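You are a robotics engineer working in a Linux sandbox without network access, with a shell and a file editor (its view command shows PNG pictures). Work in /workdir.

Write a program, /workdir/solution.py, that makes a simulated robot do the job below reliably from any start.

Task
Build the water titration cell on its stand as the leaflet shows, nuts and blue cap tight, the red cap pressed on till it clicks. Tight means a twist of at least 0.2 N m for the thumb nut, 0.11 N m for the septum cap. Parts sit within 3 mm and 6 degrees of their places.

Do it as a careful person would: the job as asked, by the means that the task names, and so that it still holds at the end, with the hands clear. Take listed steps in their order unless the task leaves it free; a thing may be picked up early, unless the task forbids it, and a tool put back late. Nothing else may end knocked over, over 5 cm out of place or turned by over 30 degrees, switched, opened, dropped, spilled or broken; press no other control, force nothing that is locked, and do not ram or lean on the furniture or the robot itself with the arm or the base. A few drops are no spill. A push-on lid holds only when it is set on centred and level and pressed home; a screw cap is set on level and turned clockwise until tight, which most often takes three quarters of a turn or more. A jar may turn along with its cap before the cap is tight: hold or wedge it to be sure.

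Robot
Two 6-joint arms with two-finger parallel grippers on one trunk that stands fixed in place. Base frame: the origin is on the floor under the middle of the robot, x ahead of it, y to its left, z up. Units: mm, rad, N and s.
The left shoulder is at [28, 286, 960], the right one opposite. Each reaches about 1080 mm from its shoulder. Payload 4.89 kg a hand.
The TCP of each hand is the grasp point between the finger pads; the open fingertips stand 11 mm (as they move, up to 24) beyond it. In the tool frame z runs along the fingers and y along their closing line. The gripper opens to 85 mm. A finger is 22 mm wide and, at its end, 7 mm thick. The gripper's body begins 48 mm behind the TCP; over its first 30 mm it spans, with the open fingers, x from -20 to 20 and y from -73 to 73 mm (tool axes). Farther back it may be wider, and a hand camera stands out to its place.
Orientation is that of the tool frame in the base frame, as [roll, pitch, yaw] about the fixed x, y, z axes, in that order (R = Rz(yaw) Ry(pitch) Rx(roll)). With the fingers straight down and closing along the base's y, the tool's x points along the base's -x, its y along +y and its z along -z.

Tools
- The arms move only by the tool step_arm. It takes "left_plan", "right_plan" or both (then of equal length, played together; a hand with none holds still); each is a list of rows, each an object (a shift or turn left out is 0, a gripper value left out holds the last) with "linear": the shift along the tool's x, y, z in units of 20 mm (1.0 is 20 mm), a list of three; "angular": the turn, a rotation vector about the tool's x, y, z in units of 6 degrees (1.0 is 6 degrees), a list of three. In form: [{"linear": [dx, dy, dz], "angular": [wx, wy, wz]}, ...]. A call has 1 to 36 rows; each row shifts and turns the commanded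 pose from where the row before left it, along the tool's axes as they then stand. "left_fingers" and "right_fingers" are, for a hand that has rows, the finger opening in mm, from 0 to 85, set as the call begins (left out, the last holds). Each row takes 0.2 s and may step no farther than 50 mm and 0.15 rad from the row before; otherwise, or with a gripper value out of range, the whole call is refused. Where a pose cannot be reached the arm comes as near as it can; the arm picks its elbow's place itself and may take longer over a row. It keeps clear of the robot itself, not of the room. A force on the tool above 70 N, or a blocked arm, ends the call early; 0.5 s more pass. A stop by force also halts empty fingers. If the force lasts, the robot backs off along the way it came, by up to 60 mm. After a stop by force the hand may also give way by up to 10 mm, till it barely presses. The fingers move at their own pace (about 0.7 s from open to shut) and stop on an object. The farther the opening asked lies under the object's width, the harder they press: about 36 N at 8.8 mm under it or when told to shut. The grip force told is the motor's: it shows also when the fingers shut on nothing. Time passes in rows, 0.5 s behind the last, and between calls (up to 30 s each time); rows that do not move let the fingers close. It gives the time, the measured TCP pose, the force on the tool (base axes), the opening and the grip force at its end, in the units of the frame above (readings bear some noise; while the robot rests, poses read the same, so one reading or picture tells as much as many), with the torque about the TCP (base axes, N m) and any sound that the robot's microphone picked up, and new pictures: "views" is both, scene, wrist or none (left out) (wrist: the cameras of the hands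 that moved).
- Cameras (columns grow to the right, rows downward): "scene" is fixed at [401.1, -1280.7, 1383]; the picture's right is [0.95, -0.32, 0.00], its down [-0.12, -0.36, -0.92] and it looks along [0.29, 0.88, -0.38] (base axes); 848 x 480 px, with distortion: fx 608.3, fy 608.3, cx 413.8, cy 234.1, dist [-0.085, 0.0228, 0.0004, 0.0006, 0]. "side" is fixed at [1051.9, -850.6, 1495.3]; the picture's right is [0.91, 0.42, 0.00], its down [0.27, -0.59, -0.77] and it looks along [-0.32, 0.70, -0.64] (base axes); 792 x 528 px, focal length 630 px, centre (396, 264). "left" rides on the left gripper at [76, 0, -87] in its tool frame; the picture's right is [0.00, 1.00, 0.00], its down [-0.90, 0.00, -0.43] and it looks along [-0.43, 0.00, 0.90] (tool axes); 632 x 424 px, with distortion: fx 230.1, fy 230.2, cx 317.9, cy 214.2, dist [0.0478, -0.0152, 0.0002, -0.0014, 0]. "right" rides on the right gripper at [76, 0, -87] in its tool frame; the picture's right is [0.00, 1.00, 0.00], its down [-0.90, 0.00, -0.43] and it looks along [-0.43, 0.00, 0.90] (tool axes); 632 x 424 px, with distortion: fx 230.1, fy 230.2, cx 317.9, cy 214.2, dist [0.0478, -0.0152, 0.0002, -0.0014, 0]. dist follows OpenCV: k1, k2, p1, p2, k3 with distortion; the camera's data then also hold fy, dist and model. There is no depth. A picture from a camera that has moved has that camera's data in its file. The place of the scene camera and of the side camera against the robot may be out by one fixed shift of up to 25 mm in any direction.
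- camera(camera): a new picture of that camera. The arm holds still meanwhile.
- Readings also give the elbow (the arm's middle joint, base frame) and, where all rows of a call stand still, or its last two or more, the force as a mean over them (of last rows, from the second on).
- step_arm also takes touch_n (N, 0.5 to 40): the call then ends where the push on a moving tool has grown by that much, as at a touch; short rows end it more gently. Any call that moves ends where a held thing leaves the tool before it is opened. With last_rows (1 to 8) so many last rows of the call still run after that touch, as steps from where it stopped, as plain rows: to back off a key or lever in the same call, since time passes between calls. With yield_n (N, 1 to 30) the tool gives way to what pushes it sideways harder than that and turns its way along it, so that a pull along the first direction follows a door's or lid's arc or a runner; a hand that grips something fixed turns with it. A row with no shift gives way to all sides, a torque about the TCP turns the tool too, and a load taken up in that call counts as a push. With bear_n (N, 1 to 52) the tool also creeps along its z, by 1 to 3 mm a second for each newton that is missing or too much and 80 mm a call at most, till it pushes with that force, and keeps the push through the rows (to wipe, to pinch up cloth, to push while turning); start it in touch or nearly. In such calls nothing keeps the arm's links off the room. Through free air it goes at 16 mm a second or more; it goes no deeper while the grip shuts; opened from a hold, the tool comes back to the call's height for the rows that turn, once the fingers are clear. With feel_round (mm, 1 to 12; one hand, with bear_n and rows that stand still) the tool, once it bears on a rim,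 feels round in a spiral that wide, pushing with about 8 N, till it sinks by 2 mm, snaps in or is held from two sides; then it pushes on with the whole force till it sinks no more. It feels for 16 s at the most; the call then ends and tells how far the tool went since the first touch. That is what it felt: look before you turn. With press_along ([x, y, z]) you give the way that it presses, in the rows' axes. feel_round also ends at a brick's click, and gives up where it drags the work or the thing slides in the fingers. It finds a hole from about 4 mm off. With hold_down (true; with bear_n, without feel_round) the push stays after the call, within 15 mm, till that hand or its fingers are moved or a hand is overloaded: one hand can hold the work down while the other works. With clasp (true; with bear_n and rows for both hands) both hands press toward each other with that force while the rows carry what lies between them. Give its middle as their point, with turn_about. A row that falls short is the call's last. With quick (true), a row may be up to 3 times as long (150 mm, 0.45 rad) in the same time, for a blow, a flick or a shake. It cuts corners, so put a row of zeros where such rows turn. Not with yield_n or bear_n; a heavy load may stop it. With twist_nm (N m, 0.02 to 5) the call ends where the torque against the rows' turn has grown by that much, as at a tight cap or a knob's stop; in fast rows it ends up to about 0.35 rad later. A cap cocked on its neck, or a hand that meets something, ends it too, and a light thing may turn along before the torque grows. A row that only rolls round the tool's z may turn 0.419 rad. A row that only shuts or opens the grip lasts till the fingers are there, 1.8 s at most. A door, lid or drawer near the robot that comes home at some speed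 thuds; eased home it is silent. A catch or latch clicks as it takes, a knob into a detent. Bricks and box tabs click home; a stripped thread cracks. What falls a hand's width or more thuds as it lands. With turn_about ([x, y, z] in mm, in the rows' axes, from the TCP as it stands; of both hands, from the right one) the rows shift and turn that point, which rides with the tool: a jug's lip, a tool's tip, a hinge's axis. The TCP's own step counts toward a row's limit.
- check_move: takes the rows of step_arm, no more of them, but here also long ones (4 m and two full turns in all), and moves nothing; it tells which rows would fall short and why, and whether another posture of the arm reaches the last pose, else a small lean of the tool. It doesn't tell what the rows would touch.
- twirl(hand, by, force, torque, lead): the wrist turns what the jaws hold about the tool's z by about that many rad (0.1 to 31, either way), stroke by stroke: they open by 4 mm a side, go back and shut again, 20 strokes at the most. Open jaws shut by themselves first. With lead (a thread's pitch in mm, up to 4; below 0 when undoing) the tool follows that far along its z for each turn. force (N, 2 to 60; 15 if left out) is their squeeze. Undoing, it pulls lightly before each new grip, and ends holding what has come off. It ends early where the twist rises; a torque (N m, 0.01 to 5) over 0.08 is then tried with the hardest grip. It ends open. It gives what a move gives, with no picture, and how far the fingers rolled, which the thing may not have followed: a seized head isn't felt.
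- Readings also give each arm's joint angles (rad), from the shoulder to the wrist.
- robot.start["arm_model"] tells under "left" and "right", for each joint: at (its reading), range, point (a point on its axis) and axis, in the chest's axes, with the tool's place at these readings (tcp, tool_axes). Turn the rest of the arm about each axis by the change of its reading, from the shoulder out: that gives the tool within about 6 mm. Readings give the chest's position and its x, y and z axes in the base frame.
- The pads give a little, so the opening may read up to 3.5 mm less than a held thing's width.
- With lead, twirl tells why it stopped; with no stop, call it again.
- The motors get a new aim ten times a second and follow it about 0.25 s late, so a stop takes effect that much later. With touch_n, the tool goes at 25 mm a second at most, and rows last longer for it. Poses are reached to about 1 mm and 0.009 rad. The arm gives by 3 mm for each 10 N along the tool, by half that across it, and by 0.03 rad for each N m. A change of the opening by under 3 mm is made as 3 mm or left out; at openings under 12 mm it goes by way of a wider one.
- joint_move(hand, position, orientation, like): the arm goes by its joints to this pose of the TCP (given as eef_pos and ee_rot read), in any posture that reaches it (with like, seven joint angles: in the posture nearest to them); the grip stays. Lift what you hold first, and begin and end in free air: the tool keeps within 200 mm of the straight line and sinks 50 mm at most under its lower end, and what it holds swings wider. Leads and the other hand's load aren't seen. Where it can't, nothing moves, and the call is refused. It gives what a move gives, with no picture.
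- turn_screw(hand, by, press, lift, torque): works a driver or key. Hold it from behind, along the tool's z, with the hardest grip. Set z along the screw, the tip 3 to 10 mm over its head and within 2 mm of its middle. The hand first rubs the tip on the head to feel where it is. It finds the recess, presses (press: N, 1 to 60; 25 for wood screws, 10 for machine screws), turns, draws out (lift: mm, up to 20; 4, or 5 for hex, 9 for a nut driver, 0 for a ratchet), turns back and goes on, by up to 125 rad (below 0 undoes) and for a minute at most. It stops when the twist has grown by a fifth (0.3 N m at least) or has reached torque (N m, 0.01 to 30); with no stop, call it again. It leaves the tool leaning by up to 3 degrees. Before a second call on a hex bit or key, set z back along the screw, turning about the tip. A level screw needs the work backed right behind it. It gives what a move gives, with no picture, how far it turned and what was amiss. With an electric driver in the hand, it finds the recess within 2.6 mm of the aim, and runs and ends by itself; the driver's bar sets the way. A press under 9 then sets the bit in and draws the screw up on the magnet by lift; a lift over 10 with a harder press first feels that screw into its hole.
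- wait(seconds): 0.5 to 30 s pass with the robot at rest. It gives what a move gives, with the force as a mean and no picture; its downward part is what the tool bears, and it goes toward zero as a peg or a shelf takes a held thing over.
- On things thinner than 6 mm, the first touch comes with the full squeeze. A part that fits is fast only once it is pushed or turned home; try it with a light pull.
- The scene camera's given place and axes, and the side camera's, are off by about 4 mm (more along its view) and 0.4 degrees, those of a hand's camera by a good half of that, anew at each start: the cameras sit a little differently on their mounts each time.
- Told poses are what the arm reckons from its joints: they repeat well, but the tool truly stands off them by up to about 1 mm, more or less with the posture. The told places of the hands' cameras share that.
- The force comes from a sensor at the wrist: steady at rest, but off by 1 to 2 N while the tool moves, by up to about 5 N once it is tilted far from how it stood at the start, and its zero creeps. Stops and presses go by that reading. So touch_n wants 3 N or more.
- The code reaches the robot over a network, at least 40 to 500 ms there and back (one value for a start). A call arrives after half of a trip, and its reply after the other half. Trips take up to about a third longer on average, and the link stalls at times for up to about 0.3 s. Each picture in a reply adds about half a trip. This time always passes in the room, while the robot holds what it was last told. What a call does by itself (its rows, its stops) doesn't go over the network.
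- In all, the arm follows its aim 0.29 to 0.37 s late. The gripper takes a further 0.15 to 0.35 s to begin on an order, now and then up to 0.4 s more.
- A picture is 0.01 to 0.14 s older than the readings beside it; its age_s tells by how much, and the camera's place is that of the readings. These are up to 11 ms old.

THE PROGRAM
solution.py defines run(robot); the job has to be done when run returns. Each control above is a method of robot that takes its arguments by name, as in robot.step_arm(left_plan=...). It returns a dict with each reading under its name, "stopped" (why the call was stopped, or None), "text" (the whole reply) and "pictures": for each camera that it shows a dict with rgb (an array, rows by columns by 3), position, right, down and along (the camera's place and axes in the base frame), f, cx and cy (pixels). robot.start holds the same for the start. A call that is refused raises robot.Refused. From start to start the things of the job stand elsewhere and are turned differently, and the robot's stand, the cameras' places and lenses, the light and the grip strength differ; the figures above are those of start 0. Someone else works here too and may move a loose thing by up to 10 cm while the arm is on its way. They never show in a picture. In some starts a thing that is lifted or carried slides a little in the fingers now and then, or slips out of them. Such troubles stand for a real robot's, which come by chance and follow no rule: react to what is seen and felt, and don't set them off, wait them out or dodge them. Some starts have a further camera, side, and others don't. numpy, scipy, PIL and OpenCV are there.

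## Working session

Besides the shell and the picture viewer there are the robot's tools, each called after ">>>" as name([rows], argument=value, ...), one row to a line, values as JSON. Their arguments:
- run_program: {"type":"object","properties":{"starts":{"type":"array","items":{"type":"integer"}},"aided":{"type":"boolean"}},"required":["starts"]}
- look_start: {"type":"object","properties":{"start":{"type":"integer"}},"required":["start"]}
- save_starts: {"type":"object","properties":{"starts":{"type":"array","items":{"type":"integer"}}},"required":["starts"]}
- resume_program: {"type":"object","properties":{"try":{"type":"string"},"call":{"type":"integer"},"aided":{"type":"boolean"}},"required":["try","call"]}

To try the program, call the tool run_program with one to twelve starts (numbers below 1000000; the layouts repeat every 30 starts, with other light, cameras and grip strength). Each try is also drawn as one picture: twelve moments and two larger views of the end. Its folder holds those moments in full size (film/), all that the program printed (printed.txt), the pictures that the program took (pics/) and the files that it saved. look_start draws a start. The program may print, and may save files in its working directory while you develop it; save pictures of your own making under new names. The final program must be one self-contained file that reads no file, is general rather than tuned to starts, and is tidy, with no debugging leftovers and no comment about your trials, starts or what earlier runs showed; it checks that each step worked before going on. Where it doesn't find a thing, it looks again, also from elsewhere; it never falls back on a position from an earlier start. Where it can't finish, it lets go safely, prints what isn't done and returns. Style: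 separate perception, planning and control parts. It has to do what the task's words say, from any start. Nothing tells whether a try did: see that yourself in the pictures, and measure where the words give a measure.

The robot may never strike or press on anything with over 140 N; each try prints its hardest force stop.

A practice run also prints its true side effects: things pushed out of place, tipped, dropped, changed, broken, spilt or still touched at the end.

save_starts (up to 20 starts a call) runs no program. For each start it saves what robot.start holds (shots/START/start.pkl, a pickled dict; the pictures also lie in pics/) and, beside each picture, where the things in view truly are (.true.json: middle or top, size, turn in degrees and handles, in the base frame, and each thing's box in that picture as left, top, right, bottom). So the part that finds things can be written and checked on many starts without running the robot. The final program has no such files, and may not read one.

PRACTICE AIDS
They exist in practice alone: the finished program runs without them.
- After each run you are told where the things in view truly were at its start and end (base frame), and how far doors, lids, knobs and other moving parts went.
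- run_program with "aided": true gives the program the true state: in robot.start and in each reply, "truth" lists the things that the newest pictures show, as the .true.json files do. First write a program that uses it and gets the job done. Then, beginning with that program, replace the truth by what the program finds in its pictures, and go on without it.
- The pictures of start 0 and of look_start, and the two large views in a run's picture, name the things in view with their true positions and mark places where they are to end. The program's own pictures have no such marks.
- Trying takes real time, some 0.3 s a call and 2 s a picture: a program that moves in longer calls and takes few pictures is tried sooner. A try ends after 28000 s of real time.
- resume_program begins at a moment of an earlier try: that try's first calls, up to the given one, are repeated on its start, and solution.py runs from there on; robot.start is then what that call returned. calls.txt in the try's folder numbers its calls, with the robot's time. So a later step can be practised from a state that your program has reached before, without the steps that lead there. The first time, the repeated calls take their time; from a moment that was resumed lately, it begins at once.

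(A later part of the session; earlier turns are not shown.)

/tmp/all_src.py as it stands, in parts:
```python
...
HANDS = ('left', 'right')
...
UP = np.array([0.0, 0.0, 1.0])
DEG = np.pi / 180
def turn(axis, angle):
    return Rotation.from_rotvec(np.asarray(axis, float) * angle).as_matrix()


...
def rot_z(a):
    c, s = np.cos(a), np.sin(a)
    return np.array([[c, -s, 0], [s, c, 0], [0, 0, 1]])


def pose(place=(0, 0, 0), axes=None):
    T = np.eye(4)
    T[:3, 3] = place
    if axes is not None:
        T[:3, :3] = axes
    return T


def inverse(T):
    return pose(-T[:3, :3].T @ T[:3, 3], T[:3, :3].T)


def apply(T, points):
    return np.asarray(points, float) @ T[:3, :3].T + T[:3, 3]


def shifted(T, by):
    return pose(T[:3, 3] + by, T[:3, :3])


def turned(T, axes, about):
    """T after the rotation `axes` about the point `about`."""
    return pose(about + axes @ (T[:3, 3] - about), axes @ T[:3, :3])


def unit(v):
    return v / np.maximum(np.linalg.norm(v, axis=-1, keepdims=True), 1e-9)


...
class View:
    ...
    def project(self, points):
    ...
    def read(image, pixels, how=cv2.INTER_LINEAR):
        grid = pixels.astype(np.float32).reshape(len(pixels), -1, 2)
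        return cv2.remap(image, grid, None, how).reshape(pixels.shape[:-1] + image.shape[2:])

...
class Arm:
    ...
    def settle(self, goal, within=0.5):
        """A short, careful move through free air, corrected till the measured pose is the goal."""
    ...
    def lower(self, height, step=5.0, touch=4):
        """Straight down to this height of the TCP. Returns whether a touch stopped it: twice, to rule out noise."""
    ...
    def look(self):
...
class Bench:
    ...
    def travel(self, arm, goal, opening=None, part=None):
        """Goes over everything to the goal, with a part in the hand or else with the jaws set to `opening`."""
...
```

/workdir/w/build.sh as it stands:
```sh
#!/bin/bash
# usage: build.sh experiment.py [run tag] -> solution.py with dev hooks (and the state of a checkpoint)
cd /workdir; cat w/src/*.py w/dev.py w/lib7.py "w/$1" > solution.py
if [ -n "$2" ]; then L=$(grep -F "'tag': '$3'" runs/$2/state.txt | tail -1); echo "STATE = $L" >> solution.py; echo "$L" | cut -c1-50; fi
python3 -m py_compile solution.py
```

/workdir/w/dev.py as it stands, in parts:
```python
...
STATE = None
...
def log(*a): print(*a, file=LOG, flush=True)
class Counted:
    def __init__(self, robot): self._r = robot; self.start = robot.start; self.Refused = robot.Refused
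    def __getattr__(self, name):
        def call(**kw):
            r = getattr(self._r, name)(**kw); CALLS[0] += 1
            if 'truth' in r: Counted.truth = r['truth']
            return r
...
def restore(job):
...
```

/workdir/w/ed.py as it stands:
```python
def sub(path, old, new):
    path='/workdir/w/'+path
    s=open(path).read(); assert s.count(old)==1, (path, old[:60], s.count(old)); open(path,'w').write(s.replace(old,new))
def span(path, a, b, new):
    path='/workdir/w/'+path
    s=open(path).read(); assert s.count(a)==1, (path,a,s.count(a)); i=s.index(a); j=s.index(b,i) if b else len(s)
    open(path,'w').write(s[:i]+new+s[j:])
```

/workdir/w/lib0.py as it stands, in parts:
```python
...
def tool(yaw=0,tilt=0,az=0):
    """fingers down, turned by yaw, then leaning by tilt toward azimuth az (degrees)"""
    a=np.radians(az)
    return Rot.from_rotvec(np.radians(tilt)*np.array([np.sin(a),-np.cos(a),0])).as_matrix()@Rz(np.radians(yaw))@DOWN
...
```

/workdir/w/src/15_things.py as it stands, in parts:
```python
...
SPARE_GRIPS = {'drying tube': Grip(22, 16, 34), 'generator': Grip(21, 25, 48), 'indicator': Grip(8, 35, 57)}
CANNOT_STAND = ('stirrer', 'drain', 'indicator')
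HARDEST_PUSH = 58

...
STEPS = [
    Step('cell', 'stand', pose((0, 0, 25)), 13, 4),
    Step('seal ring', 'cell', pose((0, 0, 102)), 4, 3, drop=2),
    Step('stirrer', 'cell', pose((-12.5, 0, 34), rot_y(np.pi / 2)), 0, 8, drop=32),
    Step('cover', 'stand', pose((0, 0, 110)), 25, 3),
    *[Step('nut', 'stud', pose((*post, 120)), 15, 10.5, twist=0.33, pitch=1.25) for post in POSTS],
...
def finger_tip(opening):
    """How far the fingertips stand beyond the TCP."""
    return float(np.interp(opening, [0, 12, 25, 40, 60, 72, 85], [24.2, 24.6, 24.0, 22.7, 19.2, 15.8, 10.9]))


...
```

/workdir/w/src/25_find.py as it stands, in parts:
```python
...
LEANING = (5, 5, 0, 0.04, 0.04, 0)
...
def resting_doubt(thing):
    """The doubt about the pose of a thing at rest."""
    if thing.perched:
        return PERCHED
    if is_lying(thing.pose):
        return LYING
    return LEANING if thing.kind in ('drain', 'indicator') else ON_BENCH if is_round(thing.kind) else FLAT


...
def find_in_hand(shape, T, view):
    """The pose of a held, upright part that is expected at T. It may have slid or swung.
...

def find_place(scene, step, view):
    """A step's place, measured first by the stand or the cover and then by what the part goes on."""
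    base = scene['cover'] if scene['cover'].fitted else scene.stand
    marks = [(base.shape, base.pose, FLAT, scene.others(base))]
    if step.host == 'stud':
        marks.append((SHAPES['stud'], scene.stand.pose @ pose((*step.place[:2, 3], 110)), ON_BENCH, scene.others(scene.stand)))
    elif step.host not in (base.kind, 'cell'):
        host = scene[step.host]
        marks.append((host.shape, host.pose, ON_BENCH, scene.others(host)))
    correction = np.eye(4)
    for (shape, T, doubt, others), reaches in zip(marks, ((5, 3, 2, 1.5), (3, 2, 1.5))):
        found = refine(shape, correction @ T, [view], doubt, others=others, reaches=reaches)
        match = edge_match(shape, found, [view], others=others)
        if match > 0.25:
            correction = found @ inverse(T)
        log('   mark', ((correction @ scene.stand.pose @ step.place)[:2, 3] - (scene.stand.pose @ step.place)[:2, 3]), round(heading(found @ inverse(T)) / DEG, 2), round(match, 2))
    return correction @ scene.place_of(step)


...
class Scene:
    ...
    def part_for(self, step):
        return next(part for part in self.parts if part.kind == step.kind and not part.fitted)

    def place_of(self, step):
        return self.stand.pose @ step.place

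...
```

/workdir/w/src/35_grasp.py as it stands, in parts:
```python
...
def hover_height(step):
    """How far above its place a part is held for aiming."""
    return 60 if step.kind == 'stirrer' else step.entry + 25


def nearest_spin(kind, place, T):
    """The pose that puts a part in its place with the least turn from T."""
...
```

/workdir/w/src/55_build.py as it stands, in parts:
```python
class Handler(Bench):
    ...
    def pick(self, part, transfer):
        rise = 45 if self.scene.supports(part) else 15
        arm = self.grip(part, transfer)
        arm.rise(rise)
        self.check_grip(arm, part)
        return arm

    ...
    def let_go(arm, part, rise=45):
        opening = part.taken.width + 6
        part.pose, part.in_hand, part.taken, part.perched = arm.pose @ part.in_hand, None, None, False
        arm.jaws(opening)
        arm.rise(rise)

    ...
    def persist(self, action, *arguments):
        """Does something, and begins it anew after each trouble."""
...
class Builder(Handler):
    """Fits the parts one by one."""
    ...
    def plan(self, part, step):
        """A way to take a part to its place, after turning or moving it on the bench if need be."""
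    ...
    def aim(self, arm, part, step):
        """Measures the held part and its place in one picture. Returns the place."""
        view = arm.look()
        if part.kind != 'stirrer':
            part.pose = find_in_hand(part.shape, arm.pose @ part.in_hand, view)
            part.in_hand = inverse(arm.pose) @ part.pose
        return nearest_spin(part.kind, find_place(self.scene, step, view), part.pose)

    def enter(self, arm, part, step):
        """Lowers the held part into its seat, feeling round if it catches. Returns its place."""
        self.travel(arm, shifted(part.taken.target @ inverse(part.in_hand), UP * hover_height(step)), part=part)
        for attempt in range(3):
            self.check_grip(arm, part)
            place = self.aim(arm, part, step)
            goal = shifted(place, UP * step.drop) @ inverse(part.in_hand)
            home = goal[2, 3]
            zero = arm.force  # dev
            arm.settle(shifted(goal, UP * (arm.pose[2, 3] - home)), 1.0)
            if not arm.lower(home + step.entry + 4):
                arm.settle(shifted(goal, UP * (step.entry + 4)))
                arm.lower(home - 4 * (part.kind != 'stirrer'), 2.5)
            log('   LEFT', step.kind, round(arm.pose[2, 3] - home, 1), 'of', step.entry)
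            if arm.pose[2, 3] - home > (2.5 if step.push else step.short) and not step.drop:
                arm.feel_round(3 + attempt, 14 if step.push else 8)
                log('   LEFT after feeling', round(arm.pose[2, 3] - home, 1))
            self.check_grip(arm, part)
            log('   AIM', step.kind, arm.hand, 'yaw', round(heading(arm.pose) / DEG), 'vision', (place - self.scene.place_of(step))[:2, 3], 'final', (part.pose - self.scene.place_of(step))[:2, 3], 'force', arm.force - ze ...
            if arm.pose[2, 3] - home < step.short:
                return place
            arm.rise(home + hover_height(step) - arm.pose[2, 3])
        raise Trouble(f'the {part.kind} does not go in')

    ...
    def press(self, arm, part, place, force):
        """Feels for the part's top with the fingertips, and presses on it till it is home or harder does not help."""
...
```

View /workdir/w/a.png

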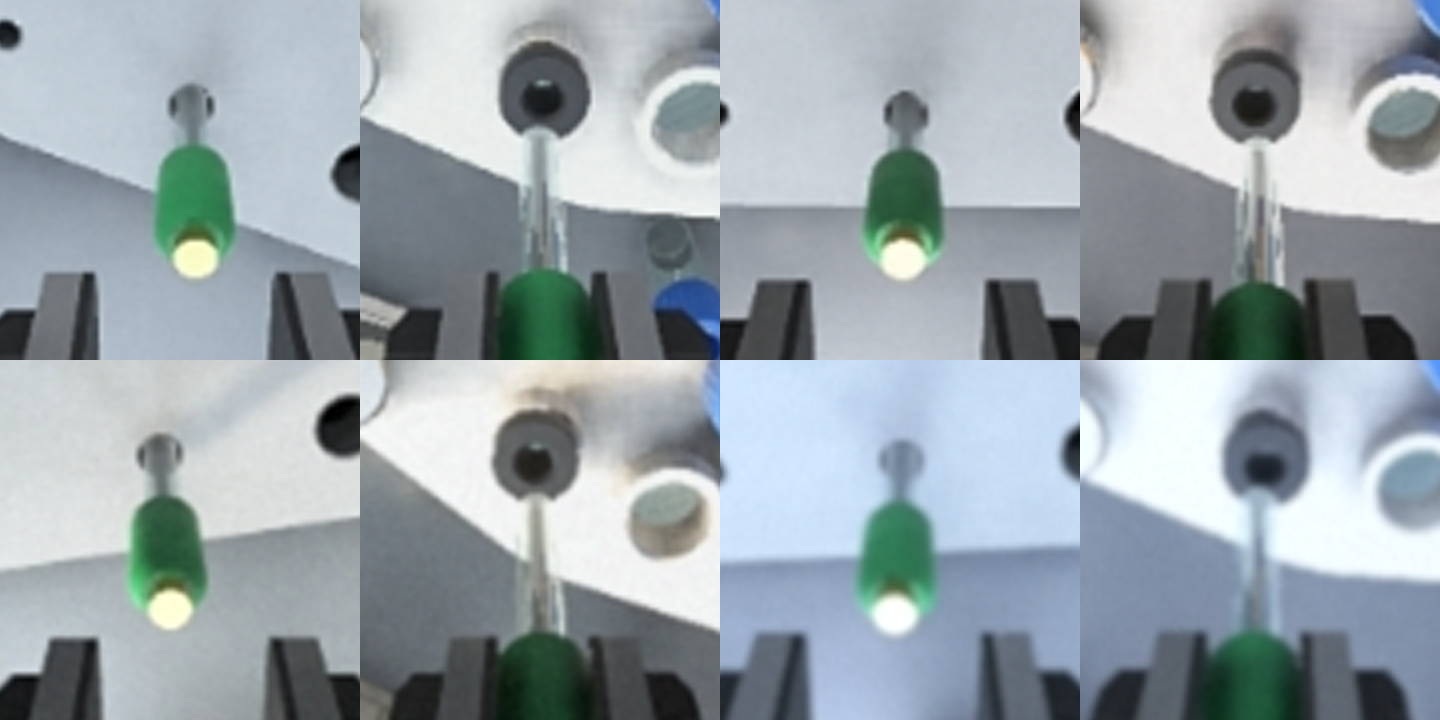

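```bash
cd /workdir/w && cat ed.py && cat src/30_kin.py
```

```text
def sub(path, old, new):
    path='/workdir/w/'+path
    s=open(path).read(); assert s.count(old)==1, (path, old[:60], s.count(old)); open(path,'w').write(s.replace(old,new))
def span(path, a, b, new):
    path='/workdir/w/'+path
    s=open(path).read(); assert s.count(a)==1, (path,a,s.count(a)); i=s.index(a); j=s.index(b,i) if b else len(s)
    open(path,'w').write(s[:i]+new+s[j:])


# ======================================================================================================
# Planning
# ======================================================================================================

SIDE = {'left': 1, 'right': -1}
UPPER_ARM, FOREARM, WRIST_SIDE, WRIST_OUT, TOOL = 425.0, 392.0, 134.0, 100.0, 242.0
STRETCH = 812.0
WRIST_RANGE = 2.95
DOWN = np.diag([-1.0, 1.0, -1.0])


def shoulder(hand):
    return np.array([60.0, 420.0 * SIDE[hand], 960.0])


def flange(hand):
    return np.array([[-1, 0, 0], [0, 0, -SIDE[hand]], [0, -SIDE[hand], 0]])


def arm_plane(hand, T):
    """The arm's swing, the wrist's pitch and bend, and how far out and up the forearm has to reach."""
    wrist = T[:3, 3] - TOOL * T[:3, 2] - shoulder(hand)
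    swing = np.arctan2(wrist[1], wrist[0]) + SIDE[hand] * np.arcsin(WRIST_SIDE / max(np.hypot(*wrist[:2]), 200))
    along, wrist = T[:3, 2] @ rot_z(swing), wrist @ rot_z(swing)
    pitch, bend = np.arctan2(-along[0], -along[2]), np.arccos(np.clip(-SIDE[hand] * along[1], -1, 1))
    return swing, pitch, bend, wrist[0] - WRIST_OUT * np.cos(pitch), wrist[2] + WRIST_OUT * np.sin(pitch)


def joints(hand, T, slack=0.0):
    """Swing, shoulder, elbow, pitch, bend and roll for a tool pose, or None if it is out of easy reach."""
    swing, pitch, bend, out, up = arm_plane(hand, T)
    span = np.hypot(out, up)
    rest = (rot_z(swing) @ rot_y(pitch) @ rot_x(SIDE[hand] * bend)).T @ T[:3, :3] @ flange(hand).T
    roll = np.arctan2(rest[0, 2], rest[0, 0])
    easy = (SIDE[hand] * swing > -1.0 - 0.03 * slack and span < STRETCH + slack and out > 230 - 20 * slack and abs(roll) < WRIST_RANGE + 0.03 * slack
            and abs(bend - np.pi / 2) < 1.15 + 0.03 * slack and -1.75 - 0.03 * slack < pitch < 1.2 + 0.03 * slack)
    if not easy:
        return None
    elbow = np.arccos(min((span ** 2 - UPPER_ARM ** 2 - FOREARM ** 2) / (2 * UPPER_ARM * FOREARM), 1))
    lift = np.arctan2(out, up) - np.arctan2(FOREARM * np.sin(elbow), UPPER_ARM + FOREARM * np.cos(elbow))
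    return np.array([swing, lift, elbow, pitch, bend, roll])


def skeleton(hand, q):
    """The elbow, the forearm's end and the two wrist joints."""
    swing, lift, elbow, pitch = q[:4]
    a = np.array([UPPER_ARM * np.sin(lift), 0, UPPER_ARM * np.cos(lift)])
    b = a + (FOREARM * np.sin(lift + elbow), 0, FOREARM * np.cos(lift + elbow))
    c = b - (0, SIDE[hand] * WRIST_SIDE, 0)
    d = c + (WRIST_OUT * np.cos(pitch), 0, -WRIST_OUT * np.sin(pitch))
    return shoulder(hand) + np.array([a, b, c, d]) @ rot_z(swing).T


def tool_pose(hand, q):
    axes = rot_z(q[0]) @ rot_y(q[3]) @ rot_x(SIDE[hand] * q[4]) @ rot_y(q[5]) @ flange(hand)
    return pose(skeleton(hand, q)[3] + TOOL * axes[:, 2], axes)


def arm_balls(hand, T):
    """Centres of balls, 62 mm in radius, that cover the forearm and the wrist."""
    q = joints(hand, T, slack=8)
    if q is None:
        return T[None, :3, 3] - TOOL * T[:3, 2]
    bones = skeleton(hand, q)
    return np.vstack([np.linspace(a, b, n) for a, b, n in zip(bones, bones[1:], (8, 3, 3))])


def within_reach(hand, T):
    """T, drawn back toward the shoulder as far as the arm needs."""
    for _ in range(3):
        swing, _, _, out, up = arm_plane(hand, T)
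        over = out - np.sqrt(max((STRETCH - 1) ** 2 - up ** 2, 0))
        T = shifted(T, -rot_z(swing)[:, 0] * max(over, 0))
    return T


def between(A, B, step, angle):
    """Poses on the straight way from A (left out) to B."""
    spin = Rotation.from_matrix(B[:3, :3] @ A[:3, :3].T).as_rotvec()
    n = max(1, int(np.ceil(max(np.linalg.norm(B[:3, 3] - A[:3, 3]) / step, np.linalg.norm(spin) / angle))))
    return [pose(A[:3, 3] + (B[:3, 3] - A[:3, 3]) * k / n, Rotation.from_rotvec(spin * k / n).as_matrix() @ A[:3, :3])
            for k in range(1, n + 1)]


def by_joints(hand, A, B):
    """Poses on the way from A (left out) to B on which all joints turn evenly, or None."""
    a, b = joints(hand, A, slack=4), joints(hand, B, slack=4)
    if a is None or b is None:
        return None
    fine = [tool_pose(hand, q) for q in np.linspace(a, b, 9)]
    longest = max(max(np.linalg.norm(s[:3]) / 42, np.linalg.norm(s[3:]) / 0.13)
                  for s in (untwist(inverse(P) @ Q) for P, Q in zip(fine, fine[1:])))
    return [tool_pose(hand, q) for q in np.linspace(a, b, int(8 * longest) + 2)[1:-1]] + [B]


class Room:
    """What a hand must keep clear of: the bench, and a cloud of points for each thing."""

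    def __init__(self, clouds):
        self.clouds = [(cloud, cloud.min(0), cloud.max(0)) for cloud in clouds]

    def hand_gap(self, T, opening, within=16.0):
        """The hand's distance from the things, as far as it is under `within`."""
        frames, halves = hand_boxes(opening)
        frames = T @ frames
        spans = np.einsum('kij,kj->ki', np.abs(frames[:, :3, :3]), halves) + within
        lows, highs = frames[:, :3, 3] - spans, frames[:, :3, 3] + spans
        gap = within
        for cloud, low, high in self.clouds:
            for j in np.flatnonzero(((lows < high) & (highs > low)).all(1)):
                beyond = np.abs((cloud - frames[j, :3, 3]) @ frames[j, :3, :3]) - halves[j]
                outside = np.maximum(beyond, 0)
                gap = min(gap, np.sqrt(np.einsum('ij,ij->i', outside, outside).min()))
        return gap

    def gap_of_points(self, points, radius, within=16.0):
        """The distance of balls round these points from the things."""
        gap = within
        for cloud, low, high in self.clouds:
            near = points[((points > low - radius - gap) & (points < high + radius + gap)).all(1)]
            if len(near):
                gap = min(gap, cdist(near, cloud).min() - radius)
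        return gap

    def arm_gap(self, hand, T):
        balls = arm_balls(hand, T)
        return min(self.gap_of_points(balls, 62), balls[:, 2].min() - 62 - BENCH)

    def gap(self, hand, T, opening, load=None):
        """The least distance of arm, hand and load (points in the tool frame) from the things."""
        gap = min(self.hand_gap(T, opening), self.arm_gap(hand, T))
        return gap if load is None else min(gap, self.gap_of_points(apply(T, load), 2))


def lowest(T, opening, load=None):
    """The height above the bench of the lowest point of hand and load."""
    points = hand_corners(opening).reshape(-1, 3)
    return apply(T, points if load is None else np.vstack([points, load]))[:, 2].min() - BENCH


def route(room, hand, start, goal, opening, load=None):
    """Poses that lead up from `start`, over everything and down to `goal`, or None."""
    near = apart(start, goal) < 110 and np.linalg.norm(untwist(inverse(start) @ goal)[3:]) < 0.5
    ends = [min(room.gap(hand, T, opening, load) - 1.5, 12) for T in (start, goal)]
    heights = [lowest(T, opening, load) for T in (start, goal)]

    def rise(T, by):
        return [within_reach(hand, P) for P in between(T, shifted(T, UP * by), 20, 1)] if by > 1 else []

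    def clear(poses, margin):
        return all(room.gap(hand, T, opening, load) >= margin for T in poses)

    for level in ([min(heights), max(heights)] if near else []) + list(range(125, 400, 30)):
        up, down = ([T] + rise(T, level - height) for T, height in zip((start, goal), heights))
        across = by_joints(hand, up[-1], down[-1])
        if across is None:
            continue
        across = [within_reach(hand, shifted(T, UP * max(0, level - lowest(T, opening, load))))
                  for T in across[:-1]] + across[-1:]
        dense = [T for A, B in zip([up[-1]] + across, across) for T in between(A, B, 22, 0.1)]
        if clear(dense, min(ends) if level < 125 else 12) and clear(up[1:], ends[0]) and clear(down[1:], ends[1]):
            return up[2:-1:2] + up[1:][-1:] + across + down[-3:0:-2] + down[:1] * (len(down) > 1)
    return None


def low_route(room, hand, start, goal, opening, load):
    """Like `route`, but slower, and no higher than the things under the way call for: a load should not fall far."""
    def at(T, level):
        return within_reach(hand, shifted(T, UP * (level - lowest(T, opening, load))))

    def needed(T):
        return next((level + 12 for level in range(28, 400, 12) if room.gap(hand, at(T, level), opening, load) > 14), 400)

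    ends = [lowest(T, opening, load) for T in (start, goal)]
    way = by_joints(hand, at(start, max(ends[0], 40)), at(goal, max(ends[1], 40)))
    if way is None:
        return None
    way = [start] + [T for A, B in zip([at(start, max(ends[0], 40))] + way, way) for T in between(A, B, 20, 0.07)]
    levels = np.array([needed(T) for T in way], float)
    levels[[0, -1]] = np.maximum(levels[[0, -1]], ends)
    rows_apart = np.abs(np.arange(len(way))[:, None] - np.arange(len(way)))
    across = [at(T, level) for T, level in zip(way, (levels - 20 * np.maximum(rows_apart - 1, 0)).max(1))]
    up, down = between(start, across[0], 20, 1), between(across[-1], goal, 20, 1)
    margins = [min(room.gap(hand, T, opening, load) - 1.5, 12) for T in (start, goal)]
    for poses, margin in ((up, margins[0]), (across, 12), (down, margins[1])):
        if any(room.gap(hand, T, opening, load) < margin or joints(hand, T, slack=6) is None for T in poses):
            return None
    return up + across[1:] + down


CAMERA = pose((76, 0, -87), np.array([[0, -0.9028, -0.4301], [1, 0, 0], [0, -0.4301, 0.9028]]))


def leaning(yaw, tilt):
    """Tool axes with level jaws: the fingers point down, and by `tilt` toward `yaw`, away from the camera."""
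    return rot_z(yaw) @ rot_y(-tilt) @ DOWN


def bearing(hand, point):
    """The direction in which the arm reaches out to a point."""
    return arm_plane(hand, pose(point, DOWN))[0]


def resting(hand):
    return pose((400, 540 * SIDE[hand], 1100), leaning(0.6 * SIDE[hand], 0))


def resting_cloud(hand):
    """Points round a resting arm, which the other arm has to keep well away from."""
    T = resting(hand)
    centres = np.vstack([arm_balls(hand, T), apply(T, np.outer(np.arange(-200, 1, 50), UP))])
    return (centres[:, None] + 135 * unit(np.array(list(itertools.product((-1, 0, 1), repeat=3))))).reshape(-1, 3)
```

```bash
cd /workdir/w && python - <<'E'
from ed import *
sub('src/15_things.py', "CANNOT_STAND = ('stirrer', 'drain', 'indicator')\n", "RODS = ('drain', 'indicator')\nCANNOT_STAND = ('stirrer', *RODS)\n")
sub('src/25_find.py', "    return LEANING if thing.kind in ('drain', 'indicator') else", "    return LEANING if thing.kind in RODS else")
sub('src/25_find.py', '''def find_place(scene, step, view):''', '''def find_tip(shape, T, view, backdrop):
    """The pose of a held rod, which may have swung between the pads. Its tip is brighter than the dark face behind it."""
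    pivot = apply(view.tool, (0, 0, finger_tip(view.opening) - 6))
    poses = [turned(T, turn(view.tool[:3, 1], a * DEG), pivot) for a in np.arange(-8, 8.01, 0.1)]
    toward = unit((view.eye - T[:3, 3]) * (1, 1, 0))
    arc = np.array([rot_z(a) @ toward for a in np.linspace(-0.5, 0.5, 5)])
    rims = np.array([P[:3, 3] + shape.pieces[0].outer * arc for P in poses])
    dark = np.median(view.read(view.rgb, view.project(backdrop + 7 * np.vstack([arc, arc @ rot_z(1), arc @ rot_z(-1)]))), axis=0)
    light = np.maximum(view.read(view.rgb, view.project(rims), cv2.INTER_CUBIC), dark).sum(2).mean(1)
    rise = (light[12:] - light[:-12]) * np.sign((rims[-1, 2] - rims[0, 2]) @ toward)
    log('   tip', round(-8 + 0.1 * (6 + rise.argmax()), 1), round(rise.max()), round(np.where(np.abs(np.arange(len(rise)) - rise.argmax()) > 15, rise, 0).max()))
    return poses[6 + rise.argmax()] if rise.max() > 30 else T


def find_place(scene, step, view):''')
sub('src/35_grasp.py', "    return 60 if step.kind == 'stirrer' else step.entry + 25", "    return 60 if step.kind == 'stirrer' else step.entry + (14 if step.kind in RODS else 25)")
span('src/55_build.py', "        view = arm.look()\n        if part.kind != 'stirrer':", "    def enter(", '''        view = arm.look()
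        place = find_place(self.scene, step, view)
        if part.kind != 'stirrer':
            part.pose = find_in_hand(part.shape, arm.pose @ part.in_hand, view)
            if part.kind in RODS:
                part.pose = find_tip(part.shape, part.pose, view, apply(place, UP * step.entry))
            part.in_hand = inverse(arm.pose) @ part.pose
        return nearest_spin(part.kind, place, part.pose)

''')
E
cat > exp13.py <<'E'

def run(robot):
    job = Builder(Counted(robot)); restore(job)
    step = STEPS[sum(p.fitted for p in job.scene.parts)]
    for step in STEPS[10:12]:
        part = job.scene.part_for(step)
        if part.fitted: continue
        arm = job.persist(lambda: job.pick(part, job.plan(part, step)))
        job.travel(arm, shifted(part.taken.target @ inverse(part.in_hand), UP * hover_height(step)), part=part)
        for dx, dy in ((0, 0), (1, 0), (-1, 0), (2, 0), (-2, 0), (3, 0), (-3, 0), (0, 1.5), (0, -1.5), (0, 2.5), (0, -2.5), (0, 0)):
            place = job.aim(arm, part, step)
            goal = place @ inverse(part.in_hand) @ pose((dx, dy, 0)); home = goal[2, 3]
            arm.settle(shifted(goal, UP * (step.entry + 3)), 0.3)
            zero = arm.force; at = (inverse(goal) @ arm.pose)[:2, 3] + (dx, dy)
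            arm.lower(home + step.entry - 7, 1.5, 3)
            log('SCAN', step.kind, at, 'depth', round(home + step.entry - arm.pose[2, 3], 1), (arm.force - zero) @ arm.pose[:3, :3], 'tq', arm.torque @ arm.pose[:3, :3])
            arm.rise(home + hover_height(step) - arm.pose[2, 3])
            arm.settle(shifted(goal, UP * hover_height(step)) @ pose((-dx, -dy, 0)))
        place = job.enter(arm, part, step)
        job.let_go(arm, part); job.press(arm, part, place, step.push)
        part.pose, part.fitted = nearest_spin(part.kind, job.scene.place_of(step), place), True
E
./build.sh exp13.py 022_start6 done9
```

```text
{'tag': 'done9', 'call': 806, 'things': [{'kind': 
```

```bash
cd /workdir/w && python - <<'E'
from ed import *
sub('src/25_find.py', "rise = (light[12:] - light[:-12]) *", "rise = (light[:-12] - light[12:]) *")
E
./build.sh exp13.py 022_start6 done9
```

```text
{'tag': 'done9', 'call': 806, 'things': [{'kind': 
```

>>> resume_program(try="022_start6", call=806, aided=true)

```text
start 6: the program crashed; ended at 1788 s after 0 calls; force stops 0; side effects: none; picture: runs/023_start6/film.png
truly, at the start (base frame, mm): titration cell middle [905.0, 217.0, 780.0], turned -88.0 degrees; cell stirrer middle [884.0, 121.0, 745.0], turned 85.0 degrees; seal ring middle [974.0, 444.0, 744.0], turned 173.0 degrees; cell cover middle [654.0, 335.0, 752.0], turned 130.0 degrees; septum middle [707.0, -249.0, 771.0], turned -103.0 degrees; electrode bush middle [844.0, -47.0, 752.0], turned -150.0 degrees; bored stopper middle [582.0, -225.0, 751.0], turned -131.0 degrees; indicator electrode middle [759.0, -237.0, 794.0], turned -103.0 degrees; drain tube middle [747.0, -282.0, 788.0], turned -103.0 degrees; generator electrode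 middle [578.0, -74.0, 783.0], turned 51.0 degrees; drying tube middle [919.0, -173.0, 775.0], turned 134.0 degrees; thumb nut middle [583.0, -5.0, 747.0], turned 166.0 degrees; thumb nut middle [654.0, 119.0, 747.0], turned -133.0 degrees; septum cap middle [564.0, 188.0, 750.0], turned -25.0 degrees; drying tube cap middle [574.0, -166.0, 746.0], turned -56.0 degrees; electrode holder middle [741.0, -209.0, 755.0], turned -103.0 degrees
truly, at the end (base frame, mm): titration cell middle [770.0, 70.0, 806.0], turned -88.0 degrees; cell stirrer middle [768.0, 67.0, 775.0], turned 88.0 degrees; seal ring middle [771.0, 69.0, 846.0], turned 154.0 degrees; cell cover middle [770.0, 70.0, 862.0], turned -90.0 degrees; septum middle [749.0, 91.0, 875.0], turned -73.0 degrees; electrode bush middle [791.0, 50.0, 872.0], turned 162.0 degrees; bored stopper middle [750.0, 50.0, 873.0], turned 12.0 degrees; indicator electrode middle [759.0, -237.0, 794.0], turned -103.0 degrees; drain tube middle [747.0, -282.0, 788.0], turned -103.0 degrees; generator electrode middle [578.0, -74.0, 783.0], turned 51.0 degrees; drying tube middle [919.0, -173.0, 775.0], turned 134.0 degrees; thumb nut middle [800.0, -2.0, 868.0], turned -129.0 degrees; thumb nut middle [800.0, 142.0, 868.0], turned -94.0 degrees; septum cap middle [750.0, 91.0, 876.0], turned -1.0 degrees; drying tube cap middle [574.0, -166.0, 746.0], turned -56.0 degrees; electrode holder middle [741.0, -209.0, 755.0], turned -103.0 degrees
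Traceback (most recent call last):
  File "solution.py", line 2126, in run
    job = Builder(Counted(robot)); restore(job)
  File "solution.py", line 1649, in __init__
    self.arms = {hand: Arm(robot, hand) for hand in HANDS}
                       ~~~^^^^^^^^^^^^^
  File "solution.py", line 1513, in __init__
    self.from_camera = inverse(camera_pose(robot.start['pictures'][hand])) @ self.pose
                                           ~~~~~~~~~~~~~~~~~~~~~~~^^^^^^
KeyError: 'left'
```

```bash
cd /workdir/w && python - <<'E'
from ed import *
sub('dev.py', "    def __init__(self, robot): self._r = robot; self.start = robot.start; self.Refused = robot.Refused\n", """    def __init__(self, robot):
        self._r = robot; self.start = robot.start; self.Refused = robot.Refused
        if STATE is not None:
            self.start = dict(robot.start); self.start['pictures'] = {h: robot.camera(camera=h)['pictures'][h] for h in HANDS}
""")
E
./build.sh exp13.py 022_start6 done9
```

```text
{'tag': 'done9', 'call': 806, 'things': [{'kind': 
```

>>> resume_program(try="022_start6", call=806, aided=true)

```text
start 6: the program crashed; ended at 2079 s after 165 calls; force stops 0; side effects: kf probe is still touched; picture: runs/024_start6/film.png
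truly, at the start (base frame, mm): titration cell middle [905.0, 217.0, 780.0], turned -88.0 degrees; cell stirrer middle [884.0, 121.0, 745.0], turned 85.0 degrees; seal ring middle [974.0, 444.0, 744.0], turned 173.0 degrees; cell cover middle [654.0, 335.0, 752.0], turned 130.0 degrees; septum middle [707.0, -249.0, 771.0], turned -103.0 degrees; electrode bush middle [844.0, -47.0, 752.0], turned -150.0 degrees; bored stopper middle [582.0, -225.0, 751.0], turned -131.0 degrees; indicator electrode middle [759.0, -237.0, 794.0], turned -103.0 degrees; drain tube middle [747.0, -282.0, 788.0], turned -103.0 degrees; generator electrode middle [578.0, -74.0, 783.0], turned 51.0 degrees; drying tube middle [919.0, -173.0, 775.0], turned 134.0 degrees; thumb nut middle [583.0, -5.0, 747.0], turned 166.0 degrees; thumb nut middle [654.0, 119.0, 747.0], turned -133.0 degrees; septum cap middle [564.0, 188.0, 750.0], turned -25.0 degrees; drying tube cap middle [574.0, -166.0, 746.0], turned -56.0 degrees; electrode holder middle [741.0, -209.0, 755.0], turned -103.0 degrees
truly, at the end (base frame, mm): titration cell middle [770.0, 70.0, 806.0], turned -88.0 degrees; cell stirrer middle [768.0, 67.0, 775.0], turned 88.0 degrees; seal ring middle [771.0, 69.0, 846.0], turned 154.0 degrees; cell cover middle [770.0, 70.0, 862.0], turned -90.0 degrees; electrode bush middle [791.0, 50.0, 872.0], turned 162.0 degrees; bored stopper middle [750.0, 50.0, 873.0], turned 12.0 degrees; indicator electrode middle [680.0, 1.0, 928.0], turned -75.0 degrees; drain tube middle [750.0, 50.0, 858.0], turned -44.0 degrees; generator electrode middle [578.0, -74.0, 783.0], turned 51.0 degrees; drying tube middle [919.0, -173.0, 775.0], turned 134.0 degrees; thumb nut middle [800.0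, -2.0, 868.0], turned -128.0 degrees; thumb nut middle [800.0, 142.0, 868.0], turned -94.0 degrees; septum cap middle [750.0, 91.0, 876.0], turned -1.0 degrees; drying tube cap middle [574.0, -166.0, 746.0], turned -56.0 degrees; electrode holder middle [741.0, -209.0, 755.0], turned -103.0 degrees; leaflet middle [1102.0, 48.0, 873.0], turned -87.0 degrees
Traceback (most recent call last):
  File "solution.py", line 2143, in run
    arm.rise(home + hover_height(step) - arm.pose[2, 3])
    ~~~~~~~~^^^^^^^^^^^^^^^^^^^^^^^^^^^^^^^^^^^^^^^^^^^^
  File "solution.py", line 1564, in rise
    self.follow([within_reach(self.hand, T) for T in between(self.aim, shifted(self.aim, UP * by), 12, 1)], **options)
    ~~~~~~~~~~~^^^^^^^^^^^^^^^^^^^^^^^^^^^^^^^^^^^^^^^^^^^^^^^^^^^^^^^^^^^^^^^^^^^^^^^^^^^^^^^^^^^^^^^^^^^^^^^^^^^^^^^
  File "solution.py", line 1557, in follow
    raise Trouble(f'the {self.hand} arm did not get through: {stopped or "it fell short"}')
<run_path>.Trouble: the right arm did not get through: it fell short
```

```bash
cd /workdir && grep -E 'SCAN|tip|TRUE|LEFT|TOP|TROUBLE' runs/024_start6/log.txt | sed -e 's/  */ /g' | paste -sd' ' | sed -e 's/ TRUE/\nTRUE/g' | cut -c1-200
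```

```text
TRUE drain [ 1.2 -0.6 -0. ] tilt 2  tip -2.1 150 17 SCAN drain [3. 0.59] depth 7.1 [-0.99 0.47 -0.53] tq [ 0.03 -0.04 -0.03] 
TRUE drain [-0.4 -0.8 0.1] tilt 1  tip -0.8 117 31 SCAN drain [3.85 0.72] depth 6.7 [-1.51 -1.06 -0.68] tq [ 0.09 -0.26 -0.04] 
TRUE drain [ 0.1 -0.2 0.5] tilt 1  tip -0.7 135 17 SCAN drain [3.22 2.57] depth 7.6 [ 0.21 -0.67 -0.4 ] tq [ 0.01 -0.11 -0.02] 
TRUE drain [-1.1 -0.6 0.2] tilt 1  tip -0.6 148 38 SCAN drain [7.41 3.14] depth -0.3 [ 0.75 0.65 -0.63] tq [-0.02 -0.14 -0.05] 
TRUE drain [-1.8 0. 0.7] tilt 2  tip 0.0 128 34 SCAN drain [2.86 2.14] depth 6.7 [ 0.41 -1.5 -0.11] tq [ 0.03 -0.12 -0.05] 
TRUE drain [-1.4 -0.7 0.4] tilt 2  tip 0.6 145 40 SCAN drain [7.1 2.45] depth -0.2 [ 0.01 -1.23 -0.74] tq [-0.13 -0.12 -0.02] 
TRUE drain [-1.5 -0.9 -0.2] tilt 2  tip 0.1 113 40 SCAN drain [1.87 2.07] depth 6.4 [ 1.36 -0.73 -0.93] tq [-0.04 -0.11 -0.04] 
TRUE drain [-2.1 -0.3 -0.2] tilt 2  tip 1.1 149 35 SCAN drain [2.7 3.82] depth 1.0 [ 0.45 -0.62 0.2 ] tq [-0.1 -0.18 -0.05] 
TRUE drain [-0.5 -0.4 0.2] tilt 2  tip -0.7 145 29 SCAN drain [3.59 0.69] depth 6.7 [ 0.25 0. -0.59] tq [-0.02 -0.12 -0.03] 
TRUE drain [-0.3 -0.1 0.1] tilt 2  tip -0.5 126 30 SCAN drain [3.89 3.87] depth -0.2 [-0.38 -0.31 -0.83] tq [-0.14 -0.04 -0.05] 
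TRUE drain [-0.7 -0.4 -0.2] tilt 1  tip -0.7 158 32 SCAN drain [ 3.56 -0.47] depth -0.4 [ 0.11 -0.04 -0.29] tq [-0.05 -0.06 -0.04] 
TRUE drain [-1.2 -0.3 -0.2] tilt 1  tip -0.3 131 38 SCAN drain [4.68 1.73] depth 6.6 [-1.36 -1.98 -0.23] tq [ 0.12 -0.17 -0.03] 
TRUE drain [-0.3 -0.3 0.2] tilt 1  tip -0.6 159 45  LEFT drain 70.5 of 70  LEFT after feeling 68.3 
TRUE drain [-0. -0.2 2.5] tilt 1  tip -1.7 99 41  LEFT drain 1.6 of 70  TOP drain 0.7  TOP pressed 0.2 [-1.82 -1.51 23.5 ] False 
TRUE indicator [1.5 1. 0.4] tilt 1  tip -2.4 198 25 SCAN indicator [2.34 0.46] depth 1.8 [-0.66 0.32 0.38] tq [-0.07 0.05 -0.01] 
TRUE indicator [-0.5 1.1 0.2] tilt 1  tip -0.6 224 56 SCAN indicator [2.68 0.3 ] depth 6.8 [-1.18 -0.34 -0.24] tq [-0.04 -0.17 -0.02] 
TRUE indicator [ 0.1 0.3 -0.2] tilt 1  tip -1.6 180 62 SCAN indicator [7.12 0.35] depth 6.9 [-0.22 -0.37 -0.51] tq [-0.02 -0.02 -0.02] 
TRUE indicator [ 3.2 -0.1 0.7] tilt 8  tip -1.2 114 72 SCAN indicator [22.09 1.79] depth 6.4 [-0.62 0.1 -0.24] tq [-0.09 0.03 -0.03]
```

```bash
cd /workdir && grep -E 'in hand|SCAN|tip|TRUE|shot' runs/024_start6/log.txt | sed -e 's/array//g' -e 's/  */ /g' | tail -22 | cut -c1-170; cd w;  python show.py 024_start6:2,3,14,15 -r 45 -s 4 -z 75 -k none -p -c 4; cp a.png b.png;  python show.py 024_start6:-3,-2,-1,0 -r 45 -s 4 -z 75 -k none -p -c 4; python -c "
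import cv2,numpy as np
cv2.imwrite('a.png',np.vstack([cv2.imread('b.png'),cv2.imread('a.png')]))"
```

```text
 tip -1.7 99 41
 shot 16
 shot 17
 in hand [([0.1, 0.2, 0. ]), ([0.4, 0.4, 2. ])] [([-0.7, 0.4, 0. ]), ([-0.3, -1.9, -0. ])] [0.3 0.42]
 TRUE indicator [1.5 1. 0.4] tilt 1
 tip -2.4 198 25
SCAN indicator [2.34 0.46] depth 1.8 [-0.66 0.32 0.38] tq [-0.07 0.05 -0.01]
 shot 18
 in hand [([0.3, 0.2, 0. ]), ([-0. , 0.2, 1. ])] [([0.1, 0.6, 0. ]), ([0.2, 0.1, 0. ])] [0.36 0.39]
 TRUE indicator [-0.5 1.1 0.2] tilt 1
 tip -0.6 224 56
SCAN indicator [2.68 0.3 ] depth 6.8 [-1.18 -0.34 -0.24] tq [-0.04 -0.17 -0.02]
 shot 19
 in hand [([-0.1, 0.1, 0. ]), ([12.4, 0. , -3.6])] [([ 0.1, -0.2, -0. ]), ([-0.6, -8.7, -0.1])] [0.37 0.39]
 TRUE indicator [ 0.1 0.3 -0.2] tilt 1
 tip -1.6 180 62
SCAN indicator [7.12 0.35] depth 6.9 [-0.22 -0.37 -0.51] tq [-0.02 -0.02 -0.02]
 shot 20
 in hand [([0.1, 0.1, 0. ]), ([ 7.9, 0. , -7.8])] [([-0.7, -0.1, 0. ]), ([-0.6, -6.3, -0.1])] [0.16 0.43]
 TRUE indicator [ 3.2 -0.1 0.7] tilt 8
 tip -1.2 114 72
SCAN indicator [22.09 1.79] depth 6.4 [-0.62 0.1 -0.24] tq [-0.09 0.03 -0.03]
```

View /workdir/w/a.png

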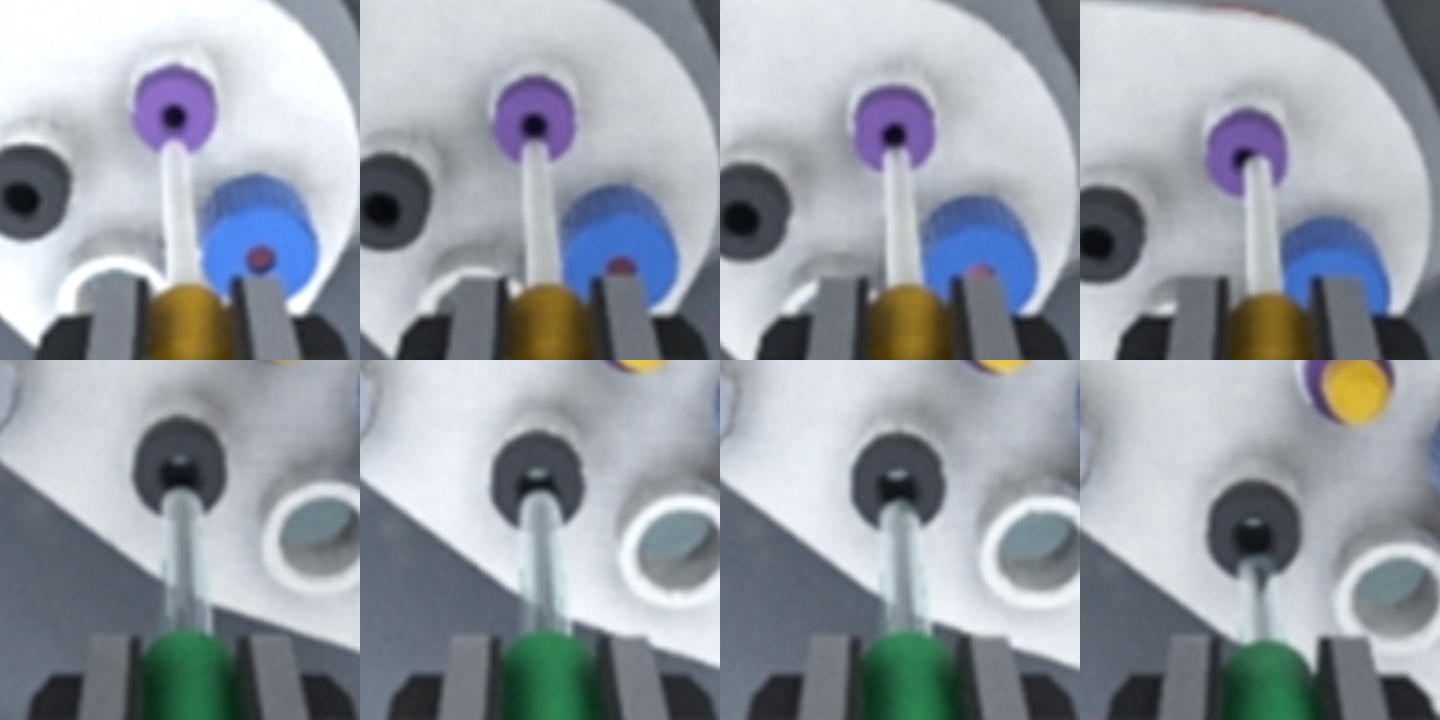

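```bash
cd /workdir && awk '/shot 18/{on=1} on' runs/024_start6/log.txt | sed -e 's/array//g' -e 's/  */ /g' | grep -v 'in hand' | cut -c1-170; grep PLAN runs/024_start6/log.txt
```

```text
 shot 18
 mark [-0.28 0.65] -0.72 0.85
 mark [0.98 0.59] -0.72 0.59
 TRUE indicator [-0.5 1.1 0.2] tilt 1
 tip -0.6 224 56
 #951 2049s r [791.9 49.2 984.8] off [-0.1 -0.3 0.1] F [ 0.1 -0.6 -2.3] T [0.09 0.03 0.03] w 13.7 32.8 {'touch_n': 6} 
 #952 2050s r [791.9 49.2 984.7] off [ 0.8 -0.1 0.1] F [ 0.1 -0.9 -2.4] T [0.13 0.02 0.03] w 13.7 32.5 {'touch_n': 6} 
 #953 2054s r [791.5 49.4 974.8] off [0.4 0.1 0.3] F [ 1.3 -0.6 -2.2] T [ 0.12 -0.13 0.02] w 13.7 33.1 {'touch_n': 3} 
SCAN indicator [2.68 0.3 ] depth 6.8 [-1.18 -0.34 -0.24] tq [-0.04 -0.17 -0.02]
 #954 2056s r [784.9 46.5 995.4] off [-0.3 -0.2 0.1] F [ 0.6 -0.7 -2.8] T [0.06 0.1 0.01] w 13.7 33.2 
 #955 2057s r [791.1 49.5 995.5] off [-0.8 -0. -0.1] F [-0.1 -1.1 -3. ] T [ 0.13 -0.03 0. ] w 13.7 33.3 {'touch_n': 6} 
 #956 2058s r [791.6 49.1 995.1] off [-1.1 -0.5 -0.6] F [ 0.3 -1.1 -3. ] T [0.12 0.03 0.02] w 13.7 33.3 {'touch_n': 6} 
 shot 19
 mark [-0.67 0.75] -0.58 0.85
 mark [0.68 0.73] -0.58 0.63
 TRUE indicator [ 0.1 0.3 -0.2] tilt 1
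 tip -1.6 180 62
 #958 2060s r [791.5 48.6 991.6] off [-2.9 -2.4 6.7] F [ 0.3 -0.8 -2.4] T [0.11 0.03 0.03] w 13.7 33.0 {'touch_n': 6} 
 #959 2062s r [790.5 48.8 987.3] off [-5.4 -4.1 9.6] F [ 0.4 -0.7 -2.7] T [0.07 0.05 0.02] w 13.7 33.1 {'touch_n': 6} 
 #960 2064s r [791.3 49.1 974.6] off [-4.6 -3.8 9.6] F [ 0.8 -0.9 -2.2] T [ 0.03 -0.01 0.02] w 13.7 32.6 {'touch_n': 3} 
SCAN indicator [7.12 0.35] depth 6.9 [-0.22 -0.37 -0.51] tq [-0.02 -0.02 -0.02]
 #961 2066s r [765.2 38.3 994.1] off [-6.7 -3.9 8.2] F [ 0.3 -0.9 -2.6] T [0.17 0.07 0.02] w 14.1 32.9 
 #962 2068s r [772.3 42. 986.1] off [ 0.4 -0.2 0.2] F [-0.5 -0.9 -2.2] T [0.14 0.01 0.02] w 14.1 32.8 
 #963 2070s r [782.7 45.9 990.1] off [-9.6 -4.1 -5.5] F [-0.3 -0.5 -2.1] T [ 0.02 -0.04 0.03] w 14.1 32.8 {'touch_n': 6} 
 #964 2072s r [785.2 45.9 992.6] off [-16.7 -8.2 -8.5] F [ 0.1 -1.2 -2.4] T [0.13 0.02 0.01] w 14.1 33.5 {'touch_n': 6} 
 shot 20
 mark [-0.35 0.73] -0.68 0.83
 mark [0.7 0.97] -0.68 0.64
 TRUE indicator [ 3.2 -0.1 0.7] tilt 8
 tip -1.2 114 72
 #966 2073s r [784.5 45.5 991.1] off [-21.8 -10.6 -10.8] F [-0.1 -0.7 -2.6] T [0.08 0. 0.02] w 14.1 33.0 {'touch_n': 6} 
 #967 2074s r [783.7 45.2 991.5] off [-27.9 -13.5 -11.7] F [-0.1 -1.1 -2.6] T [ 0.13 -0.01 0. ] w 14.1 33.0 {'touch_n': 6} 
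 #968 2076s r [784.8 45.5 983.7] off [-26.8 -13.2 -11.1] F [ 0.4 -0.7 -2.4] T [0.07 0.07 0.02] w 14.1 32.9 {'touch_n': 3} 
SCAN indicator [22.09 1.79] depth 6.4 [-0.62 0.1 -0.24] tq [-0.09 0.03 -0.03]
 #969 2079s r [677.2 -1.9 974.4] off [-27.9 -13.1 -40.9] F [ 0.3 -0.9 -2.6] T [0.07 0. 0.01] w 14.1 33.2 
PLAN drain right 2.0 tilt [2, 0] hold [ 0.   0.  96.6] 22
PLAN indicator right 1.7 tilt [1, 0] hold [ 0.    0.   97.51] 24
```

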